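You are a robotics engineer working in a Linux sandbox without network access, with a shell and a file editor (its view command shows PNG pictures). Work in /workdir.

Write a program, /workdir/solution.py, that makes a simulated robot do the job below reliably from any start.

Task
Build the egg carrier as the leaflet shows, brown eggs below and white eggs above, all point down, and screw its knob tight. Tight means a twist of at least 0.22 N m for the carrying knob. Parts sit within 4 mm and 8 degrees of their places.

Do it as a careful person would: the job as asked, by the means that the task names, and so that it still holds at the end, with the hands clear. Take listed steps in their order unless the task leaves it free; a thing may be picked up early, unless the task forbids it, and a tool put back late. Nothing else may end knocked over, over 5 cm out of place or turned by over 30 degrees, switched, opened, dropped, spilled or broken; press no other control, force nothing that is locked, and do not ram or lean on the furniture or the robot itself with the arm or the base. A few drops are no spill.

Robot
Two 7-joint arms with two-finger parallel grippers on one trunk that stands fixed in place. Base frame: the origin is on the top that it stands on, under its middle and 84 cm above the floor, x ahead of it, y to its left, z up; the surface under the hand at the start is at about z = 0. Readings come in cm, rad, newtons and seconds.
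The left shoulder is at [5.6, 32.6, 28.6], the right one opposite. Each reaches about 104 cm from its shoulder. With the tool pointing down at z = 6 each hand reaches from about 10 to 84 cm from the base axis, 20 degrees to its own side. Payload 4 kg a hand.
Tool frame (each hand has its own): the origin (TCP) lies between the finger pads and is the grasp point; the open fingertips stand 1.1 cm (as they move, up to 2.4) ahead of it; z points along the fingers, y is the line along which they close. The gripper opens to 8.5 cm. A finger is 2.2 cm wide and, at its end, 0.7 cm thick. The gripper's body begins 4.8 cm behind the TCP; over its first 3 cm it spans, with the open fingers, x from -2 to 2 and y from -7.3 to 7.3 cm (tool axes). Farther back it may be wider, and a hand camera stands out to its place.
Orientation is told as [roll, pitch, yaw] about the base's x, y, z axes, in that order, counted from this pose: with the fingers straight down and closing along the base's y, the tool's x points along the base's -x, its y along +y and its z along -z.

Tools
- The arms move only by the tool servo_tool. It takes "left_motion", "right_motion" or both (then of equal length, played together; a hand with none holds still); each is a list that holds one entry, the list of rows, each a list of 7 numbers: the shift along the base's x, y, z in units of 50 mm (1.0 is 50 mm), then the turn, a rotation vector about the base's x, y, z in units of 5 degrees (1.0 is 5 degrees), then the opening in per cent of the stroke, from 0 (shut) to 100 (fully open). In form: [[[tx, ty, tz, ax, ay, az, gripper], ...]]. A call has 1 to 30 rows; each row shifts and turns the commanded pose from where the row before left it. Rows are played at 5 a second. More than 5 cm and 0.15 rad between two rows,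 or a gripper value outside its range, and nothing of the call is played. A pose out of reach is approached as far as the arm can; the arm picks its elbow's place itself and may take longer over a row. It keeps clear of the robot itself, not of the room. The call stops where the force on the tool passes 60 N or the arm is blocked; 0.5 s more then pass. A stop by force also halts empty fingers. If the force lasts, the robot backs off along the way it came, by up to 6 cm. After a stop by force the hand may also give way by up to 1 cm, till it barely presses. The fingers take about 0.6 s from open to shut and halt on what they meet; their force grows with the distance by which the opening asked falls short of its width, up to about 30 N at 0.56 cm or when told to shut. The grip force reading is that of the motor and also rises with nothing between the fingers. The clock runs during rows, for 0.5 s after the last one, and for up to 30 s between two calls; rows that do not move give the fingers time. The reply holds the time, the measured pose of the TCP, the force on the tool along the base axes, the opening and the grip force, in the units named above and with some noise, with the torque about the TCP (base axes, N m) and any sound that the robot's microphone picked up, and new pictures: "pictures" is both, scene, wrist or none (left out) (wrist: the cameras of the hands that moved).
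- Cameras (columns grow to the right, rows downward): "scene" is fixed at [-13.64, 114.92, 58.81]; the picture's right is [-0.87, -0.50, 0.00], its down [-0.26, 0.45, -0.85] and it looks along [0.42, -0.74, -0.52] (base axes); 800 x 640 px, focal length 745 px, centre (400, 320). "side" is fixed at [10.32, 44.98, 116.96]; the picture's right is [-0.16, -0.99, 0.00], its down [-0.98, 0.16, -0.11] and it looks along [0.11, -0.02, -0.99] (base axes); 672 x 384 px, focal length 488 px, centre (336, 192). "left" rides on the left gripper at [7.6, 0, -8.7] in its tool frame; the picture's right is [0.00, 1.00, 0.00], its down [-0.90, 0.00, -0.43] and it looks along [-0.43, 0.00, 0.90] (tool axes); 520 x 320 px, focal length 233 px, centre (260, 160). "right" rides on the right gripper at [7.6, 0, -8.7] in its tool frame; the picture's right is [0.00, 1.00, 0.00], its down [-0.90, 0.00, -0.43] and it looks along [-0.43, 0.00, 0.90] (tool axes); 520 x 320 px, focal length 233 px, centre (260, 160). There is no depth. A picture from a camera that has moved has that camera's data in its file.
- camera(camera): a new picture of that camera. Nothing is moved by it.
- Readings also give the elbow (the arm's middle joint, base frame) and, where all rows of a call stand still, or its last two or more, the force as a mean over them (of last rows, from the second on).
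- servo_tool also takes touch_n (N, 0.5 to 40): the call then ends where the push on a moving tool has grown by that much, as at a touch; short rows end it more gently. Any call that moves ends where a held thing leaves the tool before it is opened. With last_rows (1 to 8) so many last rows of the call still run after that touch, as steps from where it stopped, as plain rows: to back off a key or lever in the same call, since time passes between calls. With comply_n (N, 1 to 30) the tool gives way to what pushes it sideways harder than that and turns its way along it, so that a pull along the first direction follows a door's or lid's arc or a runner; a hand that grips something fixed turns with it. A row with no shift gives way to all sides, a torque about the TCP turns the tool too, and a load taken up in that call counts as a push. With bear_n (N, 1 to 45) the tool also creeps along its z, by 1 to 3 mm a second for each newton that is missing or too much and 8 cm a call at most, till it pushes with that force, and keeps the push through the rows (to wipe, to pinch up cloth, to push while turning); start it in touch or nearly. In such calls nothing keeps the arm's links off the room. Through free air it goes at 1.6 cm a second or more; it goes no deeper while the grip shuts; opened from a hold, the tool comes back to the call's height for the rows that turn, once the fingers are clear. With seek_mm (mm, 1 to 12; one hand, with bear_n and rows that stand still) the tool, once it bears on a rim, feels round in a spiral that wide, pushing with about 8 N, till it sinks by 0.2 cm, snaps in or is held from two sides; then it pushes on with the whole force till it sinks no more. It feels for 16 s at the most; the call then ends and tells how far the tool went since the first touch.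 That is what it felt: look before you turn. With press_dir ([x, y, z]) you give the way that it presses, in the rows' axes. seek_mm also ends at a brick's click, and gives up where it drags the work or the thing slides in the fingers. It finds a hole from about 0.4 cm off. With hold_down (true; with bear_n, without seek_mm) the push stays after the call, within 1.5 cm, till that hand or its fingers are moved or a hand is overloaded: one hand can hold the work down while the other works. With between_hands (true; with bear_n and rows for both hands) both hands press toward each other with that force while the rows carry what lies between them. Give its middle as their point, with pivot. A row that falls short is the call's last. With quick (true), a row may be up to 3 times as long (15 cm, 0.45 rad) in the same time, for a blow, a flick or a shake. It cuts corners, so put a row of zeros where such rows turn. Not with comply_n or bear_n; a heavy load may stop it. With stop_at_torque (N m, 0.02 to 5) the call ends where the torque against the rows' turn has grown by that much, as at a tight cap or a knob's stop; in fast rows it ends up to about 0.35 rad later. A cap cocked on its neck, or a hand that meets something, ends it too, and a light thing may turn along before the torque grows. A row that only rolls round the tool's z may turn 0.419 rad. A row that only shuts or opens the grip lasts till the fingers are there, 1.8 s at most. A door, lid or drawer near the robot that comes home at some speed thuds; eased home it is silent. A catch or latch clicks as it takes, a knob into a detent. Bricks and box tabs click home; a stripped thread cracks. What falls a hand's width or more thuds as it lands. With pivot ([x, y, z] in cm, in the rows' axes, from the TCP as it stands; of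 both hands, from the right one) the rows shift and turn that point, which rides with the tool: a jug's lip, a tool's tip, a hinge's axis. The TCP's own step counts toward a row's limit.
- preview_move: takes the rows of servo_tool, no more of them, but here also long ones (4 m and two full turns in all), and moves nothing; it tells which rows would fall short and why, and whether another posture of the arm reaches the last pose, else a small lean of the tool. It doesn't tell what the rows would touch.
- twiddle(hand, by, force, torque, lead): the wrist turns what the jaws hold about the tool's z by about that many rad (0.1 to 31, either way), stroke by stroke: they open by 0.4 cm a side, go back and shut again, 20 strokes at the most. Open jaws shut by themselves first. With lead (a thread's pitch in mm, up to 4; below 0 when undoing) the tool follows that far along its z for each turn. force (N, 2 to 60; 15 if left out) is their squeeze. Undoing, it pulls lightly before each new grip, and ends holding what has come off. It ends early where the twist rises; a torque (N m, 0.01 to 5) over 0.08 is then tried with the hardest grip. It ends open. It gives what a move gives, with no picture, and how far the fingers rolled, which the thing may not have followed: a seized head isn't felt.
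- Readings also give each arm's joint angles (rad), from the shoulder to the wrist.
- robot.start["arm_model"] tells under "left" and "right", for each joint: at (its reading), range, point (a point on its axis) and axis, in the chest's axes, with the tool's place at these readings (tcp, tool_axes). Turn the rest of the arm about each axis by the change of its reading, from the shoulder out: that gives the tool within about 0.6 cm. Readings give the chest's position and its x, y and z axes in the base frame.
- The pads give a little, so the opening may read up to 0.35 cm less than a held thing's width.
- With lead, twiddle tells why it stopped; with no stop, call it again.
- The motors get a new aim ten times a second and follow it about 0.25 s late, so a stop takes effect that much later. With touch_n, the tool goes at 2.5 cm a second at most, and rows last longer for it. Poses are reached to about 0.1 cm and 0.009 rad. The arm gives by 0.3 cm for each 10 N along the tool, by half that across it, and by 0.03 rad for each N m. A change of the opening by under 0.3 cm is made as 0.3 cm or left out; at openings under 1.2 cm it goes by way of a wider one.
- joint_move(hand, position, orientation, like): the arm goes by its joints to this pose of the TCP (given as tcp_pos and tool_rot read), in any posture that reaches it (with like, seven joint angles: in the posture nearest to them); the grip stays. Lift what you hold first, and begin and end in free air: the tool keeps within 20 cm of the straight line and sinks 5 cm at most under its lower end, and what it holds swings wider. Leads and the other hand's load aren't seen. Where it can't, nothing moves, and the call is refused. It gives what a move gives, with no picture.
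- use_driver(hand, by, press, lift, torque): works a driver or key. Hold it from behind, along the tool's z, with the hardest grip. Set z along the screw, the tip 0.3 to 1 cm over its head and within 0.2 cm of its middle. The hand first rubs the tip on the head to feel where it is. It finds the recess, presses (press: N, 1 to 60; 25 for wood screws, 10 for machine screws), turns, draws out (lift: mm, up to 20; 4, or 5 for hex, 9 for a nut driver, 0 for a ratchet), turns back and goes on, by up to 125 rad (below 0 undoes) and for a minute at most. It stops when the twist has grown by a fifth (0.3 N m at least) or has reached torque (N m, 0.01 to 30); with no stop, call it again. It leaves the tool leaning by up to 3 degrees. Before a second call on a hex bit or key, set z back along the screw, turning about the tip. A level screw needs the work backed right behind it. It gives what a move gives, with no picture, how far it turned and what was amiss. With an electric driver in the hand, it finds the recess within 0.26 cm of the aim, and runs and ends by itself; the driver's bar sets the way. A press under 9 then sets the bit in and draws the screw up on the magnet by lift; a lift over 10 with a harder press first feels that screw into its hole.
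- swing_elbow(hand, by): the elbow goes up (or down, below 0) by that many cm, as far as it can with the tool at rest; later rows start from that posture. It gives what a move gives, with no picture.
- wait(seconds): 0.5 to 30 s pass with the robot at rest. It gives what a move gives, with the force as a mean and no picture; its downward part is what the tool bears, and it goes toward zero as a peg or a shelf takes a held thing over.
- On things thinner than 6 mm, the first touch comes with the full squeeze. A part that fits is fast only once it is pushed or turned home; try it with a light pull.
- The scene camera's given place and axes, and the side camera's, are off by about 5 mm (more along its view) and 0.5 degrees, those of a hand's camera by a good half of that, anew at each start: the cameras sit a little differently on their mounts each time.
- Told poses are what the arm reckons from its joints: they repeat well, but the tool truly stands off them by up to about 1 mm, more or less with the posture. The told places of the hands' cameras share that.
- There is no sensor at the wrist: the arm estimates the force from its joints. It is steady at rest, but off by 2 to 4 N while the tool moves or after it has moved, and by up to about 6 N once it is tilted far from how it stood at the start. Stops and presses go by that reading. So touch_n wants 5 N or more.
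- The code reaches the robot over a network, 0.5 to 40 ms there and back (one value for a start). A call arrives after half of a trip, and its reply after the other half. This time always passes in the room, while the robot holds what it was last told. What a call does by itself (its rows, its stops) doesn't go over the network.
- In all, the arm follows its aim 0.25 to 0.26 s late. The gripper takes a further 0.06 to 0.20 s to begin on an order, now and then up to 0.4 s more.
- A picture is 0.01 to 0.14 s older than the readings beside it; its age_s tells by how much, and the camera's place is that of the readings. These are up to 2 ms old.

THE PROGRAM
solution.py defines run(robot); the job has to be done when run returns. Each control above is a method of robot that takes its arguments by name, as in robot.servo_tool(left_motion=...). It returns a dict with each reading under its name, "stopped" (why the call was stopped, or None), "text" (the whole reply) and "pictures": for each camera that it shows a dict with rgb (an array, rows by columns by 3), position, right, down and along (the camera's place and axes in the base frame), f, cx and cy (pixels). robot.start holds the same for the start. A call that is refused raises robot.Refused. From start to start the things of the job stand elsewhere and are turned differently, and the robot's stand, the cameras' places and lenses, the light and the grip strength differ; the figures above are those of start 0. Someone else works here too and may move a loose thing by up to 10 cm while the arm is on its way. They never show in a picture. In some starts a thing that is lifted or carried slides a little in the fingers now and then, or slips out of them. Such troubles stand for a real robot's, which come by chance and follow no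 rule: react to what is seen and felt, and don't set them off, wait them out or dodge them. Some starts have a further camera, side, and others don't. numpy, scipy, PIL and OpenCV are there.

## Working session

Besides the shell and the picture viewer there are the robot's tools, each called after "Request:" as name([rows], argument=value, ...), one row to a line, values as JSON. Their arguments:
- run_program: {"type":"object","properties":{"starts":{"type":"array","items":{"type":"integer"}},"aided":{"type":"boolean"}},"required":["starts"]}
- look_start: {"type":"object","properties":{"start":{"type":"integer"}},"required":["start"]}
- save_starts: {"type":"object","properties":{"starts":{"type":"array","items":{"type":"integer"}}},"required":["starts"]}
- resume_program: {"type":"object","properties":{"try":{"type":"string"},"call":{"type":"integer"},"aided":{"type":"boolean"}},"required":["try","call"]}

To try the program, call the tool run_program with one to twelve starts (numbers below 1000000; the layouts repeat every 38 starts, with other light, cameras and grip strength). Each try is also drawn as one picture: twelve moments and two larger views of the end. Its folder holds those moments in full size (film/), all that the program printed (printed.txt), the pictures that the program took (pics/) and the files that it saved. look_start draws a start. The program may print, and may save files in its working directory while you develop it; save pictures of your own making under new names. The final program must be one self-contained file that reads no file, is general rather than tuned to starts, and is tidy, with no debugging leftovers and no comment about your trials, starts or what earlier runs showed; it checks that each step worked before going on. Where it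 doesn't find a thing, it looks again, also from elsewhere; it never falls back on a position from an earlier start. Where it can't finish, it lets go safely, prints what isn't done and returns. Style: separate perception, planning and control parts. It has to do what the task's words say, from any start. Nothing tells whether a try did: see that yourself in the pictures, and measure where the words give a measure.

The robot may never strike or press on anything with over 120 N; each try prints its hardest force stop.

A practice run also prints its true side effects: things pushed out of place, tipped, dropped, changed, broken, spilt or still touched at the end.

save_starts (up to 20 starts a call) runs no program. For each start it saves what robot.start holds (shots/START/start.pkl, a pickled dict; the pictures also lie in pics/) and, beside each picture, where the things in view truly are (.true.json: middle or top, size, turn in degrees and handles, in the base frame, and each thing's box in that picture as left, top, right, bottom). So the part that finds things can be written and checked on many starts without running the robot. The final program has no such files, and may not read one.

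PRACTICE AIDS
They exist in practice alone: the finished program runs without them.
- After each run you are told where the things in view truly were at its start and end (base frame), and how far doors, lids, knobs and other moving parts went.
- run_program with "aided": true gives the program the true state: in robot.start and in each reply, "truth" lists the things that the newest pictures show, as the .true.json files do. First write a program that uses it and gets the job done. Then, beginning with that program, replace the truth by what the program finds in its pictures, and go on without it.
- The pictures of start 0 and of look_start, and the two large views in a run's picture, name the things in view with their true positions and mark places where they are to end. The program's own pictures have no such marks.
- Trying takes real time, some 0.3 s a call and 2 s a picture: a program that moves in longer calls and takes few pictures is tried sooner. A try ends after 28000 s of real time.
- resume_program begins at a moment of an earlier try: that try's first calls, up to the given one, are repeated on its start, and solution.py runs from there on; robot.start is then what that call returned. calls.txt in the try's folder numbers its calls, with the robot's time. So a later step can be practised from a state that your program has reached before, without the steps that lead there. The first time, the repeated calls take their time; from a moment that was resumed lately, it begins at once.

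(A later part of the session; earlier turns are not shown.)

```bash
cd /workdir && wc -l src/*.py && cat src/f_arm.py src/g_rig.py
```

```text
    69 src/a_head.py
    28 src/a_log.py
   333 src/b_parts.py
   178 src/c_robot.py
   302 src/d1_outline.py
   168 src/d2_find.py
    76 src/d3_track.py
   200 src/e1_space.py
   254 src/e2_grasp.py
   140 src/f_arm.py
   209 src/g_rig.py
   190 src/h_hand.py
   153 src/i_job.py
  2300 total
# =============================================================================
# Control: one arm
# =============================================================================

EGG_SQUEEZE = 0.4       # an egg is held by asking for this much less than its width


class Lost(Exception):
    """A part isn't where it was thought to be, or has left the hand, near the given place."""

    def __init__(self, place):
        super().__init__("a part was lost from sight")
        self.place = place


class Stuck(Exception):
    """The job cannot go on."""


def leg(start, end, step):
    """Tool poses on the straight way from one pose to another, at most step cm apart."""
    (p, R), (next_p, next_R) = start, end
    twist = turn_between(R, next_R)
    rows = int(max(length(next_p - p) / step, length(twist) / min(0.1, 0.15 * step))) + 1
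    return [(p + t * (next_p - p), turn(t * twist) @ R) for t in np.arange(1, rows + 1) / rows]


class Arm:
    """One arm: its readings and its moves.  aim is the commanded pose of the tool, asked the commanded
    opening, and held the part in the fingers, in the tool frame."""

    def __init__(self, robot, side):
        self.robot, self.side = robot, side
        self.chain = Chain(robot.start["arm_model"][side], np.array(robot.start["chest position"]))
        self.mount, self.held = np.zeros(6), None
        self._note(robot.start)
        self.asked = self.width

    def _note(self, reply, aim=None):
        """Takes in a reply, and tells whether the tool got to the aim."""
        side = self.side
        CLOCK[:2] = reply["time_s"], CLOCK[1] + (reply is not self.robot.start)  # DEV
        self.q, self.p = np.array(reply[f"{side}_joint angles"]), np.array(reply[f"{side}_tcp_pos"])
        self.R = Rotation.from_euler("xyz", reply[f"{side}_tool_rot"]).as_matrix() @ TOOL_DOWN
        self.width, self.torque = reply[f"{side}_gripper_width"], np.array(reply[f"{side}_torque"])
        self.stopped = reply.get("stopped")
        extras(reply)  # DEV
        there = bool(aim) and not self.stopped and length(self.p - aim[0]) < 0.4 and length(turn_between(self.R, aim[1])) < 0.04
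        self.aim = aim if there else (self.p, self.R)
        if not there and reply is not self.robot.start: log('    arm', self.p, aim and self.p - aim[0], 'F', reply[f"{side}_force"], 'T', self.torque, 'w', self.width, '|', str(self.stopped).replace('(left hand): the force on the tool changed by as much as was asked; the commanded pose now lies on the row\'s line', 'touch')[:130], ' '.join(l for l in reply['text'].split('\n') if l.startswith(('fingers', 'strokes'))))  # DEV
        if self.held is not None and not self._holds(self.held):
            log('  SLIPPED', self.p, self.width, self.stopped)  # DEV
            self.held = None
            raise Lost(self.p)
        return there

    def _holds(self, part):
        return self.width > max(self.asked + 0.12, part.shape.grip[0] - 0.5)

    def body(self):
        """The balls of the hand and of what it holds."""
        balls = hand_body(self.width)
        return balls if self.held is None else np.vstack([balls, self.held.balls()])

    def solids(self):
        return arm_solids(self.chain, self.q)

    def picture(self):
        reply = self.robot.camera(camera=self.side)
        TRUTH[:] = reply.get('truth') or []; CLOCK[1] += 1; CLOCK[2] += 1  # DEV
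        return reply["pictures"][self.side]

    def play(self, poses, **options):
        """Moves the tool through the poses, one a row.  Tells whether it got to the last; a call
        that gives way or bears down has no such goal."""
        for first in range(0, len(poses), 30):
            rows, (p, R) = [], self.aim
            for next_p, next_R in poses[first:first + 30]:
                step = np.hstack([(next_p - p) / 5, np.degrees(turn_between(R, next_R)) / 5])
                rows.append([*step.tolist(), float(np.clip(100 * self.asked / 8.5, 0, 100))])
                p, R = next_p, next_R
            reply = self.robot.servo_tool(**{f"{self.side}_motion": [rows]}, **options)
            if not self._note(reply, None if {"comply_n", "bear_n"} & set(options) else (p, R)):
                return False
        return True

    def line(self, p, R=None, step=2.0, **options):
        """Moves the tool straight to a pose, by at most step cm a row."""
        return self.play(leg(self.aim, (p, self.aim[1] if R is None else R), step), **options)

    def lower(self, drop, slow, step=0.25, touch=7):
        """Goes down by the drop, the last stretch slowly, till it is stopped twice at one height by a
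        touch.  Returns how much of the way is left."""
        end, R = self.aim[0] - drop * UP, self.aim[1]
        left = np.inf
        for _ in range(4):
            brake = end + np.clip(self.aim[0][2] - end[2], 0, slow) * UP, R
            if self.play(leg(self.aim, brake, 0.5) + leg(brake, (end, R), step), touch_n=touch):
                return 0.0
            before, left = left, self.p[2] - end[2]
            if before - left < 0.15 or left < 0.1:
                break
        return left

    def seek(self):
        """Feels round on a rim for the hole, and pushes on down into it."""
        self.play([self.aim] * 2, bear_n=8, seek_mm=4, press_dir=[0, 0, -1])

    def fingers(self, opening):
        self.asked = opening
        self.play([self.aim])

    def grip(self, part, width):
        """Shuts the fingers on a part, lightly on an egg.  Tells whether they met it at about that width."""
        self.fingers(width - EGG_SQUEEZE if part.is_egg else 0.0)
        while part.is_egg and self.width < self.asked + 0.22 and self.asked > part.shape.grip[0] - 0.35:
            self.fingers(self.asked - 0.3)
        return self._holds(part) and self.width < width + 0.4

    def release(self, opening):
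        self.held = None
        self.fingers(opening)

    def twiddle(self, by, torque, lead):
        """Turns what lies between the fingers, stroke by stroke; they end open.  Returns the twist
        that stopped it, or 0."""
        self.held = None
        self._note(self.robot.twiddle(hand=self.side, by=by, force=20, torque=torque, lead=lead))
        self.asked, reason = self.width, self.stopped or ""
        if "rose to the torque" in reason:
            return torque
        slip = re.search(r"at about ([\d.]+) N m", reason)
        return float(slip[1]) if slip else 0.0

    def swing(self, q):
        """Goes to a posture by the joints.  Tells whether the tool got to its pose."""
        (p,), (R,), _, _ = self.chain.frames(q)
        reply = self.robot.joint_move(hand=self.side, position=p.tolist(), like=q.tolist(),
                                      orientation=Rotation.from_matrix(R @ TOOL_DOWN).as_euler("xyz").tolist())
        return self._note(reply, (p, R))
# =============================================================================
# Control: the robot in the scene
# =============================================================================

class Rig:
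    """The two arms in the scene: the left one looks and works, the right one stands aside.  views
    are the pictures taken since a part last moved."""

    def __init__(self, robot):
        self.robot = robot
        self.arm, self.idle = Arm(robot, "left"), Arm(robot, "right")
        self.world, self.views = None, []

    def fixtures(self, arm):
        return CAMERA_MAST + (self.idle if arm is self.arm else self.arm).solids()

    def space(self, arm):
        """Where an arm may travel: clear of all that is known, and above all that may lie about."""
        origin = self.world.kitchen.origin
        height = LOW_LAYER if self.world.stand else MAT_TOP + POST_LENGTH + 1.5
        return Space(arm.chain, self.world.solids() + self.fixtures(arm) + [box(origin + (-35, -70, -5), origin + (45, 33, height))])

    def planner(self, part):
        return Planner(self.world, self.arm.chain, self.arm.q, self.fixtures(self.arm), part)

    def room(self, *without):
        """What may hide the given parts from the hand camera."""
        held = [] if self.arm.held is None else self.arm.held.moved(self.arm.p, self.arm.R).solids()
        return Obstacles(self.world.solids(without) + held)

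    def travel(self, postures, arm=None):
        """Takes an arm to the first of the postures that it can get to.  Returns its number, or None."""
        arm = arm or self.arm
        space = self.space(arm)
        for number, q in enumerate(postures):
            for _ in range(4):
                before, way = arm.q, route(space, arm.body(), arm.q, q)
                if way is not None and all(self._swing(arm, space, stop) for stop in way):
                    return number
                log('  no way', way and len(way), arm.q, q)  # DEV
                if arm.stopped or joint_distance(arm.q, before) < 0.02:
                    break
        return None

    def _swing(self, arm, space, q, halvings=2):
        """One straight joint motion, if it is still free from where the elbow has settled.  Where
        the robot refuses it, it is made in parts, and at last by the tool's poses."""
        gaps = space.gaps_along(arm.q, q, arm.body())
        if gaps.min() < min(gaps[0], gaps[-1], 0.4) - 0.3:
            log('    way closed', gaps.min(), gaps[0], gaps[-1])  # DEV
            return False
        try:
            return arm.swing(q)
        except self.robot.Refused:
            log('    refused', halvings, arm.q, q)  # DEV
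            if halvings:
                return all(self._swing(arm, space, stop, halvings - 1) for stop in ((arm.q + q) / 2, q))
        poses = list(zip(*arm.chain.frames(np.linspace(arm.q, q, 2 * len(gaps))[1:])[:2]))
        _, gap, slack = space.follow(arm.q[None], [(p[None], R[None]) for p, R in poses])
        return gap[0] > 1.0 and slack[0] > 0.03 and arm.play(poses)

    def rest(self, arm):
        return self.travel(plan_rest(self.space(arm), arm.q, arm.body()), arm) is not None

    def snap(self):
        arm = self.arm
        view = View(arm.picture(), arm.mount, self.fixtures(arm) + arm.solids()[:-2], arm.width)
        self.views = self.views[-23:] + [view]
        print(json.dumps(dict(n=CLOCK[2], call=CLOCK[1], q=arm.q.tolist(), p=arm.p.tolist(), R=arm.R.tolist(), width=arm.width, held=arm.held and (arm.held.kind, arm.held.p.tolist(), arm.held.R.tolist()), truth=[(t['name'], t['centre'], t['tilt'], t['yaw']) for t in TRUTH])), file=open('snaps.txt', 'a'))  # DEV
        return view

    def look_at(self, targets, distance, times=1, steepest=90):
        """Takes pictures of the target points from about that far, each from a new side."""
        arm, views = self.arm, []
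        room = Obstacles(self.world.solids() + self.fixtures(arm) + column(arm.chain))
        for _ in range(times):
            postures = plan_look(self.space(arm), arm.q, arm.body(), room, targets, distance, steepest, self.views)
            if self.travel(postures) is not None:
                views.append(self.snap())
        return views

    def look_round(self, parts, distance, times, steepest=60):
        """Takes pictures of the parts from several sides."""
        sides = np.vstack([circle(1.0, 0.35, 6), UP])
        points = np.vstack([part.p + (min(part.shape.radius, 5) + 0.3) * sides * (1, 1, 0) + part.drop() * sides * UP for part in parts])
        return self.look_at(points, distance, times, steepest)


class Scout:
    """Looks for parts, and keeps the rig's world true to what it sees."""

    def __init__(self, rig):
        self.rig = rig

    def survey(self):
        """Finds the tray, the stand and the loose parts, and learns how the hand camera sits."""
        rig = self.rig
        rig.world = World(self._first_sight())
        rig.rest(rig.idle)
        for _ in range(3):
            self._sweep()
            if self._find_fixtures():
                break
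        else:
            raise Stuck("the tray or the stand wasn't found")
        world = rig.world
        calibrate(world, rig.views, FAR_REACHES)
        rig.look_at(world.stand.at(np.vstack([circle(5.0, 0.6, 6), [(0, 0, 8), (0, 0, 14), (0, 0, 19)]])), 24, 2)
        for group in SEARCH_GROUPS:
            self._search(group)
            calibrate(world, rig.views, (0.4, 0.25, 0.15))
        log('mount', rig.arm.mount * (1, 1, 1, 57, 57, 57), 'missing', [k for k in set(BILL) if world.missing(k)])  # DEV
        for part in world.parts(): log('   ', tell(part), support(part, rig.views, world.room(part)))  # DEV

    def _first_sight(self):
        """Roughly where the tray is, from the pictures at the start or, with the hand moved, from new ones."""
        rig, finds = self.rig, []
        pictures = rig.robot.start["pictures"]
        for aside in (12, -24, 12):
            views = [View(picture, np.zeros(6)) for picture in pictures.values()]
            finds += [(support(tray, [view], Obstacles([])), tray) for view in views for tray in [find_tray(view)] if tray]
            log('tray', [(round(float(s), 2), t.p) for s, t in finds])  # DEV
            if any(score > 0.3 for score, _ in finds):
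                break
            rig.arm.line(rig.arm.p + aside * Y - 3 * X, touch_n=10)
            pictures = rig.robot.camera(camera="scene")["pictures"]
        if not finds:
            raise Stuck("the egg tray wasn't found")
        return max(finds, key=lambda find: find[0])[1]

    def _sweep(self):
        """Looks over the whole counter, there and back."""
        world = self.rig.world
        spots = world.spots(4.0) + 2 * UP
        for middle in (-4, -26, -50, -72, -72, -50, -26, -4):
            self.rig.look_at(spots[np.abs(spots[:, 1] - world.tray.p[1] - middle) < 15], 33)

    def _find_fixtures(self):
        rig, room = self.rig, Obstacles([])
        tray = best_place("tray", rig.views, room, patch(rig.world.tray.p * (1, 1, 0) + MAT_TOP * UP, 5.6, 0.7))
        if tray:
            rig.world = world = World(tray)
            stand = best_place("stand", rig.views, world.room(), patch(world.kitchen.origin + MAT_TOP * UP, 7, 0.7))
            log('fixtures', tray.p, support(tray, rig.views, room), stand and (stand.p, support(stand, rig.views, world.room())))  # DEV
            world.stand = stand if stand and support(stand, rig.views, world.room()) > 0.2 else None
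        return rig.world.stand is not None

    def _search(self, group, area=None):
        """Finds the group's missing parts in the views, with closer looks at what is in doubt."""
        rig = self.rig
        if any(map(rig.world.missing, group[0])):
            for doubt in detect(group, rig.views, rig.world, area)[:3]:
                if rig.world.missing(doubt.kind):
                    log('doubt', tell(doubt), support(doubt, rig.views, rig.world.room()))  # DEV
                    close = rig.look_round([doubt], 18 + doubt.shape.radius, 3)
                    detect(group, close or rig.views, rig.world, (doubt.p, 3.0), lenience=0.08)

    def find(self, kinds, near=None):
        """Looks for the missing parts of these kinds: round a place, if one is given, then everywhere."""
        rig, world = self.rig, self.rig.world
        rig.views = []
        for area in ([] if near is None else [(near, 13.0), (near, 22.0)]) + [None, None]:
            if not any(map(world.missing, kinds)):
                break
            if area:
                spots = world.spots(3.0, area) + 2 * UP
                if not len(spots) or not rig.look_at(spots, 13 + area[1], 3):
                    continue
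            else:
                self._sweep()
            self.drop_stale(world.loose, rig.views)
            known = list(world.loose)  # DEV
            for group in SEARCH_GROUPS:
                self._search(group, area)
            log('found', area and area[1], [tell(part) for part in world.loose if part not in known], 'missing', [k for k in set(BILL) if world.missing(k)])  # DEV

    def drop_stale(self, parts, views):
        """Forgets those of the parts that the views show to be gone, and returns them."""
        gone = [part for part in parts if presence(part, views, self.rig.room(part), 1.0) < GONE]
        for part in gone:
            log('  GONE', tell(part), presence(part, views, self.rig.room(part), 1.0))  # DEV
            self.rig.world.forget(part)
        return gone

    def examine(self, part):
        """Measures a loose part anew, from close by."""
        rig, room = self.rig, self.rig.room(part)
        views = rig.look_round([part], 16 + part.shape.radius, 3)
        if views:
            seen = measure(part, views, room, rig.world)
            log('  examined', tell(seen), 'was', part.p, part.lean, 'presence', presence(seen, views, room), 'misfit', misfit(seen, views, room))  # DEV
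            if presence(seen, views, room) < THERE:
                rig.world.forget(part)
                raise Lost(part.p)
            part.take_pose(seen)

    def inspect_tier(self):
        """Looks at the uppermost plate's eggs from several sides, and closer at those in doubt.
        Returns each one that doesn't sit well, with how it was seen: None if it is gone."""
        rig, world = self.rig, self.rig.world
        tier, faults = world.tier(), []
        views = rig.look_round(tier[1:], 21, 4, steepest=40) or rig.views
        world.turn_round_post(tier, turn_on_post(tier, views, [rig.room(part) for part in tier]))
        for egg in tier[1:]:
            if not sits_well(as_built(egg, views, rig.room(egg)), egg, 0.75):
                views = views + rig.look_round([egg], 17, 3, steepest=35)
                seen = as_built(egg, views, rig.room(egg))
                faults += [] if sits_well(seen, egg, 1.0) else [(egg, seen)]
        return faults
```

```bash
cd /workdir && cat src/h_hand.py src/i_job.py
```

```text
# =============================================================================
# Control: picking up and putting down
# =============================================================================

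TIGHT, KNOB_TORQUE = 0.3, 0.45      # N m: the least twist that counts, and the one asked for
KNOB_LEAD = 1.25                    # mm a turn
POST_SHOULDER = 1.8                 # the post widens this far under its top


class Handler:
    """Picks parts up and puts them down.  stroke is the grasp to which the hand has come down, if any."""

    def __init__(self, rig, scout):
        self.rig, self.scout, self.arm = rig, scout, rig.arm
        self.stroke = None

    def withdraw(self):
        """Goes straight up to where the hand came down from; an empty hand opens first."""
        arm, grasp = self.arm, self.stroke
        if grasp:
            if arm.held is None and arm.asked < grasp.opening - 0.3:
                arm.fingers(grasp.opening)
            for _ in range(3):
                if arm.line(arm.aim[0] * (1, 1, 0) + (grasp.p[2] + grasp.rise) * UP, step=1.5):
                    break
            self.stroke = None

    def pick(self, part, grasps):
        """Lifts a loose part by one of the grasps.  Tells whether the arm got to one."""
        if not self._take_hold(part, grasps):
            return False
        self.withdraw()
        return True

    def put(self, target):
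        """Sets the held part down in the target pose.  Tells whether it let go of it there."""
        self.stroke = grasp = self._hover(target)
        if grasp is None:
            return False
        self.arm.line(grasp.p + (grasp.rise - 0.7) * UP, grasp.R, step=0.7)
        done = self._thread(grasp, target) if self.rig.world.on_post(target) else self._set_down(grasp, target)
        if done:
            self.arm.release(grasp.opening)
            self.rig.views = []
        self.withdraw()
        return done

    def put_aside(self):
        """Sets the held part down where it can be taken anew, and returns its pose there."""
        arm = self.arm
        stage = self.rig.planner(arm.held.moved(arm.p, arm.R)).refuge(Grips.of(arm.held, arm.width))
        log('  aside', stage and tell(stage))  # DEV
        if stage and self.put(stage):
            return stage
        raise Lost(self._put_anywhere())

    def tighten(self, knob):
        """Screws down the knob that stands on the post's thread.  Tells whether it got tight."""
        arm = self.arm
        if not self._take_hold(knob, self.rig.planner(knob).from_above()):
            return False
        arm.lower(0.25, 0.25, step=0.15, touch=6)
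        log('  knob on', arm.p - knob.p)  # DEV
        tight = any(arm.twiddle(12.5, KNOB_TORQUE, KNOB_LEAD) >= TIGHT for _ in range(6))
        self.withdraw()
        return tight

    def _take_hold(self, part, grasps):
        """Comes down on a part and grips it.  Tells whether the arm got to one of the grasps."""
        rig, arm, world = self.rig, self.arm, self.rig.world
        number = rig.travel(grasp.q for grasp in grasps)
        if number is None:
            return False
        view = rig.snap()
        seen = locate(part, view, rig.room(part), world)
        if self.scout.drop_stale([other for other in world.loose if other is not part and length(other.p - part.p) < 11], [view]):
            raise Lost(part.p)
        world.forget(part)
        if seen is None:
            raise Lost(part.p)
        self.stroke = grasp = grasps[number].following(part, seen)
        arm.asked = grasp.opening
        arm.line(grasp.p + (grasp.rise - 1) * UP, grasp.R)
        if arm.lower(grasp.rise - 1, 2.5, step=0.35) > 0.2:
            raise Lost(part.p)
        part = locate(seen, rig.snap(), rig.room(), world)
        if part is None or length(part.p - seen.p) > 0.35 or not arm.grip(part, grasp.width):
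            log('  MISSED', arm.width)  # DEV
            raise Lost(seen.p)
        log('  gripped', arm.width, 'tool lean', angle(arm.R[:, 2], -UP), 'q', arm.q)  # DEV
        arm.held, rig.views = squeezed(part.seen_from(arm.p, arm.R), not part.is_egg), []
        return True

    def _put_anywhere(self):
        """Sets the held part down on a free spot, however it lies in the fingers.  Returns the spot."""
        rig, arm = self.rig, self.arm
        spot = rig.planner(arm.held).free_spots()[0]
        R = tool_axes(*grid(np.arange(0, 360, 30), np.arange(-60, 61, 15)))
        depth = -(carried(arm.body(), 0 * R[:, 0], R)[..., 2] - arm.body()[:, 3]).min(1)
        p = spot - (R @ arm.held.p) * (1, 1, 0) + (LOW_LAYER + 1.5 + depth[:, None]) * UP
        askew = np.abs(angle(R @ arm.held.axis, UP) - EGG_LYING * arm.held.is_egg)
        rig.travel(good_postures(rig.space(arm), arm.q, p, R, depth + R[:, 2] @ arm.held.p + askew / 30, arm.body()))
        lowest = (carried(arm.body(), arm.p[None], arm.R[None])[0, :, 2] - arm.body()[:, 3]).min()
        drop = lowest - rig.world.floor(arm.p)
        self.stroke = Grasp(arm.p - drop * UP, arm.R, arm.q, drop, arm.width, arm.width + 1.5)
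        arm.lower(drop + 1.0, 2.5)
        arm.release(self.stroke.opening)
        self.withdraw()
        return arm.p

    def _see_held(self, view):
        """Notes how the held part lies in the fingers.  Tells whether the picture shows that."""
        arm = self.arm
        held = in_hand(arm.held, arm.p, arm.R, view, self.rig.world.room())
        arm.held = held or arm.held
        return held is not None

    def _hover(self, target):
        """Brings the held part over the target.  Returns the grasp that sets it there, or None."""
        rig, arm, world = self.rig, self.arm, self.rig.world
        for _ in range(4):
            grasps = list(rig.planner(target).reach(target, Grips.of(arm.held, arm.width), True).grasps())
            number = rig.travel(grasp.q for grasp in grasps)
            if number is None:
                log('  no grasp at target', len(grasps))  # DEV
                return None
            planned, view = grasps[number], rig.snap()
            goal = arm.held.moved(planned.p, planned.R)
            if not self._see_held(view):
                return None
            if world.over_plate(target):
                tier = world.tier()
                world.turn_round_post(tier + [target, goal], turn_on_post(tier, [view], [rig.room(part) for part in tier]))
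            grasp = planned.following(arm.held.moved(planned.p, planned.R), goal, with_holes=bool(target.shape.hole_ring))
            if grasp.near(planned):
                break
        log('  hover tool lean', angle(grasp.R[:, 2], -UP), 'q', arm.q)  # DEV
        return grasp

    def _set_down(self, grasp, target):
        """Lowers the part into a hole or onto the mat.  An egg turns its plate to the leaflet's direction."""
        arm, world = self.arm, self.rig.world
        left = arm.lower(arm.aim[0][2] - grasp.p[2], 1.3, step=0.2, touch=6)
        if not world.over_plate(target):
            return left < 1.0
        if left < 0.35:
            self._turn_round_post(world.tier() + [target], -world.tier()[0].hole_turn)
        return left < 0.35

    def _turn_round_post(self, parts, degrees):
        """Turns the hand, and these parts with it, round the post, as far as the arm has room for that."""
        rig, arm = self.rig, self.arm
        space = Space(arm.chain, rig.world.solids(rig.world.built + [rig.world.stand]) + rig.fixtures(arm))
        (p, R), post, q, poses = arm.aim, rig.world.stand.p, arm.q[None], []
        steps = round(abs(degrees) / 1.5)
        for Q in spin(np.arange(1, steps + 1) * degrees / max(steps, 1)) if steps else ():
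            pose = post + Q @ (p - post), Q @ R
            q, gap, slack = space.follow(q, [pose])
            if min(gap[0], space.hand_gap(pose[0][None], pose[1][None], hand_body(arm.width))[0]) < 0.4 or slack[0] < 0.03:
                break
            poses.append(pose)
        if poses:
            arm.play(poses, touch_n=8)
            log('  turned', degrees, 'got', np.degrees(turn_between(R, arm.aim[1])[2]))  # DEV
            rig.world.turn_round_post(parts, np.degrees(turn_between(R, arm.aim[1])[2]))

    def _enter(self, height):
        """Lowers the held part onto the post till the tool is at that height, feeling for the hole where it sticks."""
        arm = self.arm
        for _ in range(3):
            if arm.p[2] < height + 0.1 or arm.lower(arm.aim[0][2] - height, 4.0, touch=6) < 0.1:
                return True
            arm.seek()
        return arm.p[2] < height + 0.1

    def _thread(self, grasp, target):
        """Slides the part down the post onto the stack, its holes in the leaflet's direction."""
        arm, seat = self.arm, grasp.p[2]
        if not self._enter(seat + max(grasp.rise - OVER_POST - POST_SHOULDER - 0.5, 0.22)):
            return False
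        if arm.p[2] > seat + 0.8:
            arm.line(arm.aim[0] * (1, 1, 0) + (seat + 0.6) * UP, step=0.8, comply_n=3)
        if self._see_held(self.rig.snap()):
            part = arm.held.moved(arm.p, arm.R)
            seat = arm.p[2] - np.clip(part.p[2] - target.p[2], -0.3, 2.0)
            if target.shape.hole_ring:
                self._turn_round_post([], -part.hole_turn)
        left = arm.lower(arm.aim[0][2] - seat + 0.25, 2.0, step=0.15, touch=6)
        log('  seated', left - 0.25, 'tool off plan', arm.p - grasp.p)  # DEV
        return left < 0.8
# =============================================================================
# The job
# =============================================================================

class Job:
    """Goes through the leaflet's steps, and checks each before the next."""

    ATTEMPTS = 10

    def __init__(self, robot):
        self.rig = Rig(robot)
        self.scout = Scout(self.rig)
        self.handler = Handler(self.rig, self.scout)

    @property
    def world(self):
        return self.rig.world

    def build(self):
        if RESUME: restore(self)  # DEV
        else:  # DEV
            self.scout.survey()  # DEV
        #KEEP self.scout.survey()
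        for kind, _ in groupby(BILL):
            if RESUME and resumed_past(self, kind): continue  # DEV
            if kind.endswith("egg"):
                self.fill_plate(kind)
            elif kind == "knob":
                self.screw_on(self.world.next_on_post(kind))
            else:
                self.place(self.world.next_on_post(kind))
        self.rig.look_round(self.world.built[-3:], 26, 2)  # DEV
        for part in self.world.built: as_built(part, self.rig.views, self.rig.room(part))  # DEV
        self.rig.rest(self.rig.arm)

    def fill_plate(self, kind):
        """Puts an egg in each hole of the uppermost plate, till all of them are seen to sit well."""
        world, plate = self.world, self.world.tier()[0]
        order = self.rig.planner(Part(kind, plate.p)).hole_order(plate)
        for _ in range(4):
            for hole in order:
                goal = Part(kind, plate.holes()[hole] + EGG_SEAT * UP)
                if all(length(part.p - goal.p) > 2 for part in world.built):
                    self.place(goal)
            for egg, seen in self.scout.inspect_tier():
                world.forget(egg)
                if seen and not self.rig.planner(seen).transfer(egg)[0]:
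                    print(f"A {kind} seems to sit askew, and can't be reached again between its neighbours.")
                    world.built.append(egg)
                elif seen:
                    world.loose.append(seen)
            if len(world.tier()) == 1 + len(order):
                return
        raise Stuck(f"the {kind}s don't all sit well")

    def screw_on(self, seat):
        """Stands the knob on the post's thread, and turns it down till it is tight on its seat."""
        knob = seat.shifted(KNOB_THREAD * UP)
        self.place(knob)
        for _ in range(3):
            try:
                if self.handler.tighten(knob) and self._confirm(seat):
                    return
                break
            except Lost:
                log('  LOST knob')  # DEV
                self.handler.withdraw()
                self.world.forget(knob)
                if not self._confirm(knob):
                    self.place(knob)
        self.world.forget(knob)
        raise Stuck("the knob isn't tight on its seat")

    def place(self, goal):
        """Gets a part into its place in the carrier, whatever happens to it on the way."""
        for _ in range(self.ATTEMPTS):
            log('== PLACE', goal.kind, goal.p); checkpoint(self)  # DEV
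            try:
                if self._move_toward(goal) and self._confirm(goal):
                    return
            except Lost as loss:
                log('  LOST', loss.place)  # DEV
                self.handler.withdraw()
                if length((loss.place - goal.p)[:2]) < 4 and self.world.missing(goal.kind) and self._confirm(goal):
                    return
                self.scout.find(BILL, loss.place)
        raise Stuck(f"a {goal.kind} couldn't be put in its place")

    def _candidates(self, goal):
        """The loose parts that could go to the goal: one that is there already, then those that stand
        upright, the ones outside the tray first."""
        world = self.world
        return sorted((part for part in world.loose if part.kind == goal.kind),
                      key=lambda part: (length(part.p - goal.p) > 2, part.lean > 15,
                                        world.floor(part.p) > MAT_TOP, length(part.p - goal.p)))

    def _move_toward(self, goal):
        """Takes a part to the goal, or to a stage on its way there.  Tells whether it went to the goal."""
        if not self._candidates(goal):
            self.scout.find([goal.kind])
        if not self._candidates(goal):
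            raise Stuck(f"a {goal.kind} wasn't found")
        for part in self._candidates(goal):
            if part.lean > 3:
                self.scout.examine(part)
            grasps, target = self.rig.planner(part).transfer(goal)
            log('  take', tell(part), len(grasps), 'to', 'goal' if target is goal else tell(target))  # DEV
            if self.handler.pick(part, grasps):
                break
        else:
            raise Stuck(f"no {goal.kind} can be reached")
        if not any(self.handler.put(target) for _ in range(2)):
            target = self.handler.put_aside()
        if target is not goal:
            self.world.loose.append(target)
            if target.lean <= 3:
                self.scout.examine(target)
        return target is goal

    def _confirm(self, goal):
        """Looks whether the part is in its place, from other sides too if need be, and counts it in if
        so.  A plate's turn and its eggs' lean are judged later, when it is full."""
        rig, room = self.rig, self.rig.room()
        for look in (lambda: [rig.snap()], lambda: rig.look_round([goal], 16 + goal.shape.radius, 2) or rig.views):
            seen = as_built(goal, look(), room)
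            if seen and abs(seen.p[2] - goal.p[2]) < (0.7 if goal.is_egg else 0.33):
                if goal.kind != "lid" or sits_well(seen, goal, 0.7):
                    self.world.built.append(goal)
                    return True
        if seen:
            self.world.loose.append(seen)
        else:
            self.scout.find([goal.kind], goal.p)
        return False

    def give_up(self, reason):
        """Lets go of what the hand holds, clears the work, and tells what is left to do."""
        rig = self.rig
        for step in (self.handler.withdraw, lambda: rig.arm.held and self.handler.put_aside(), lambda: rig.rest(rig.arm)):
            with suppress(Lost, rig.robot.Refused):
                if self.world:
                    step()
        left = BILL[len(self.world.built):] if self.world else BILL
        print(f"Not finished: {reason}.  Still to be put in: {', '.join(left)}.")


def run(robot):
    if RESUME: robot.start.setdefault('arm_model', RESUME['arm_model']); robot.start.setdefault('chest position', RESUME['chest']); [robot.start.setdefault(k, v) for k, v in RESUME['readings'].items()]  # DEV
    job = Job(robot)
    try:
        job.build()
    except (Stuck, robot.Refused) as reason:
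        job.give_up(reason)
```

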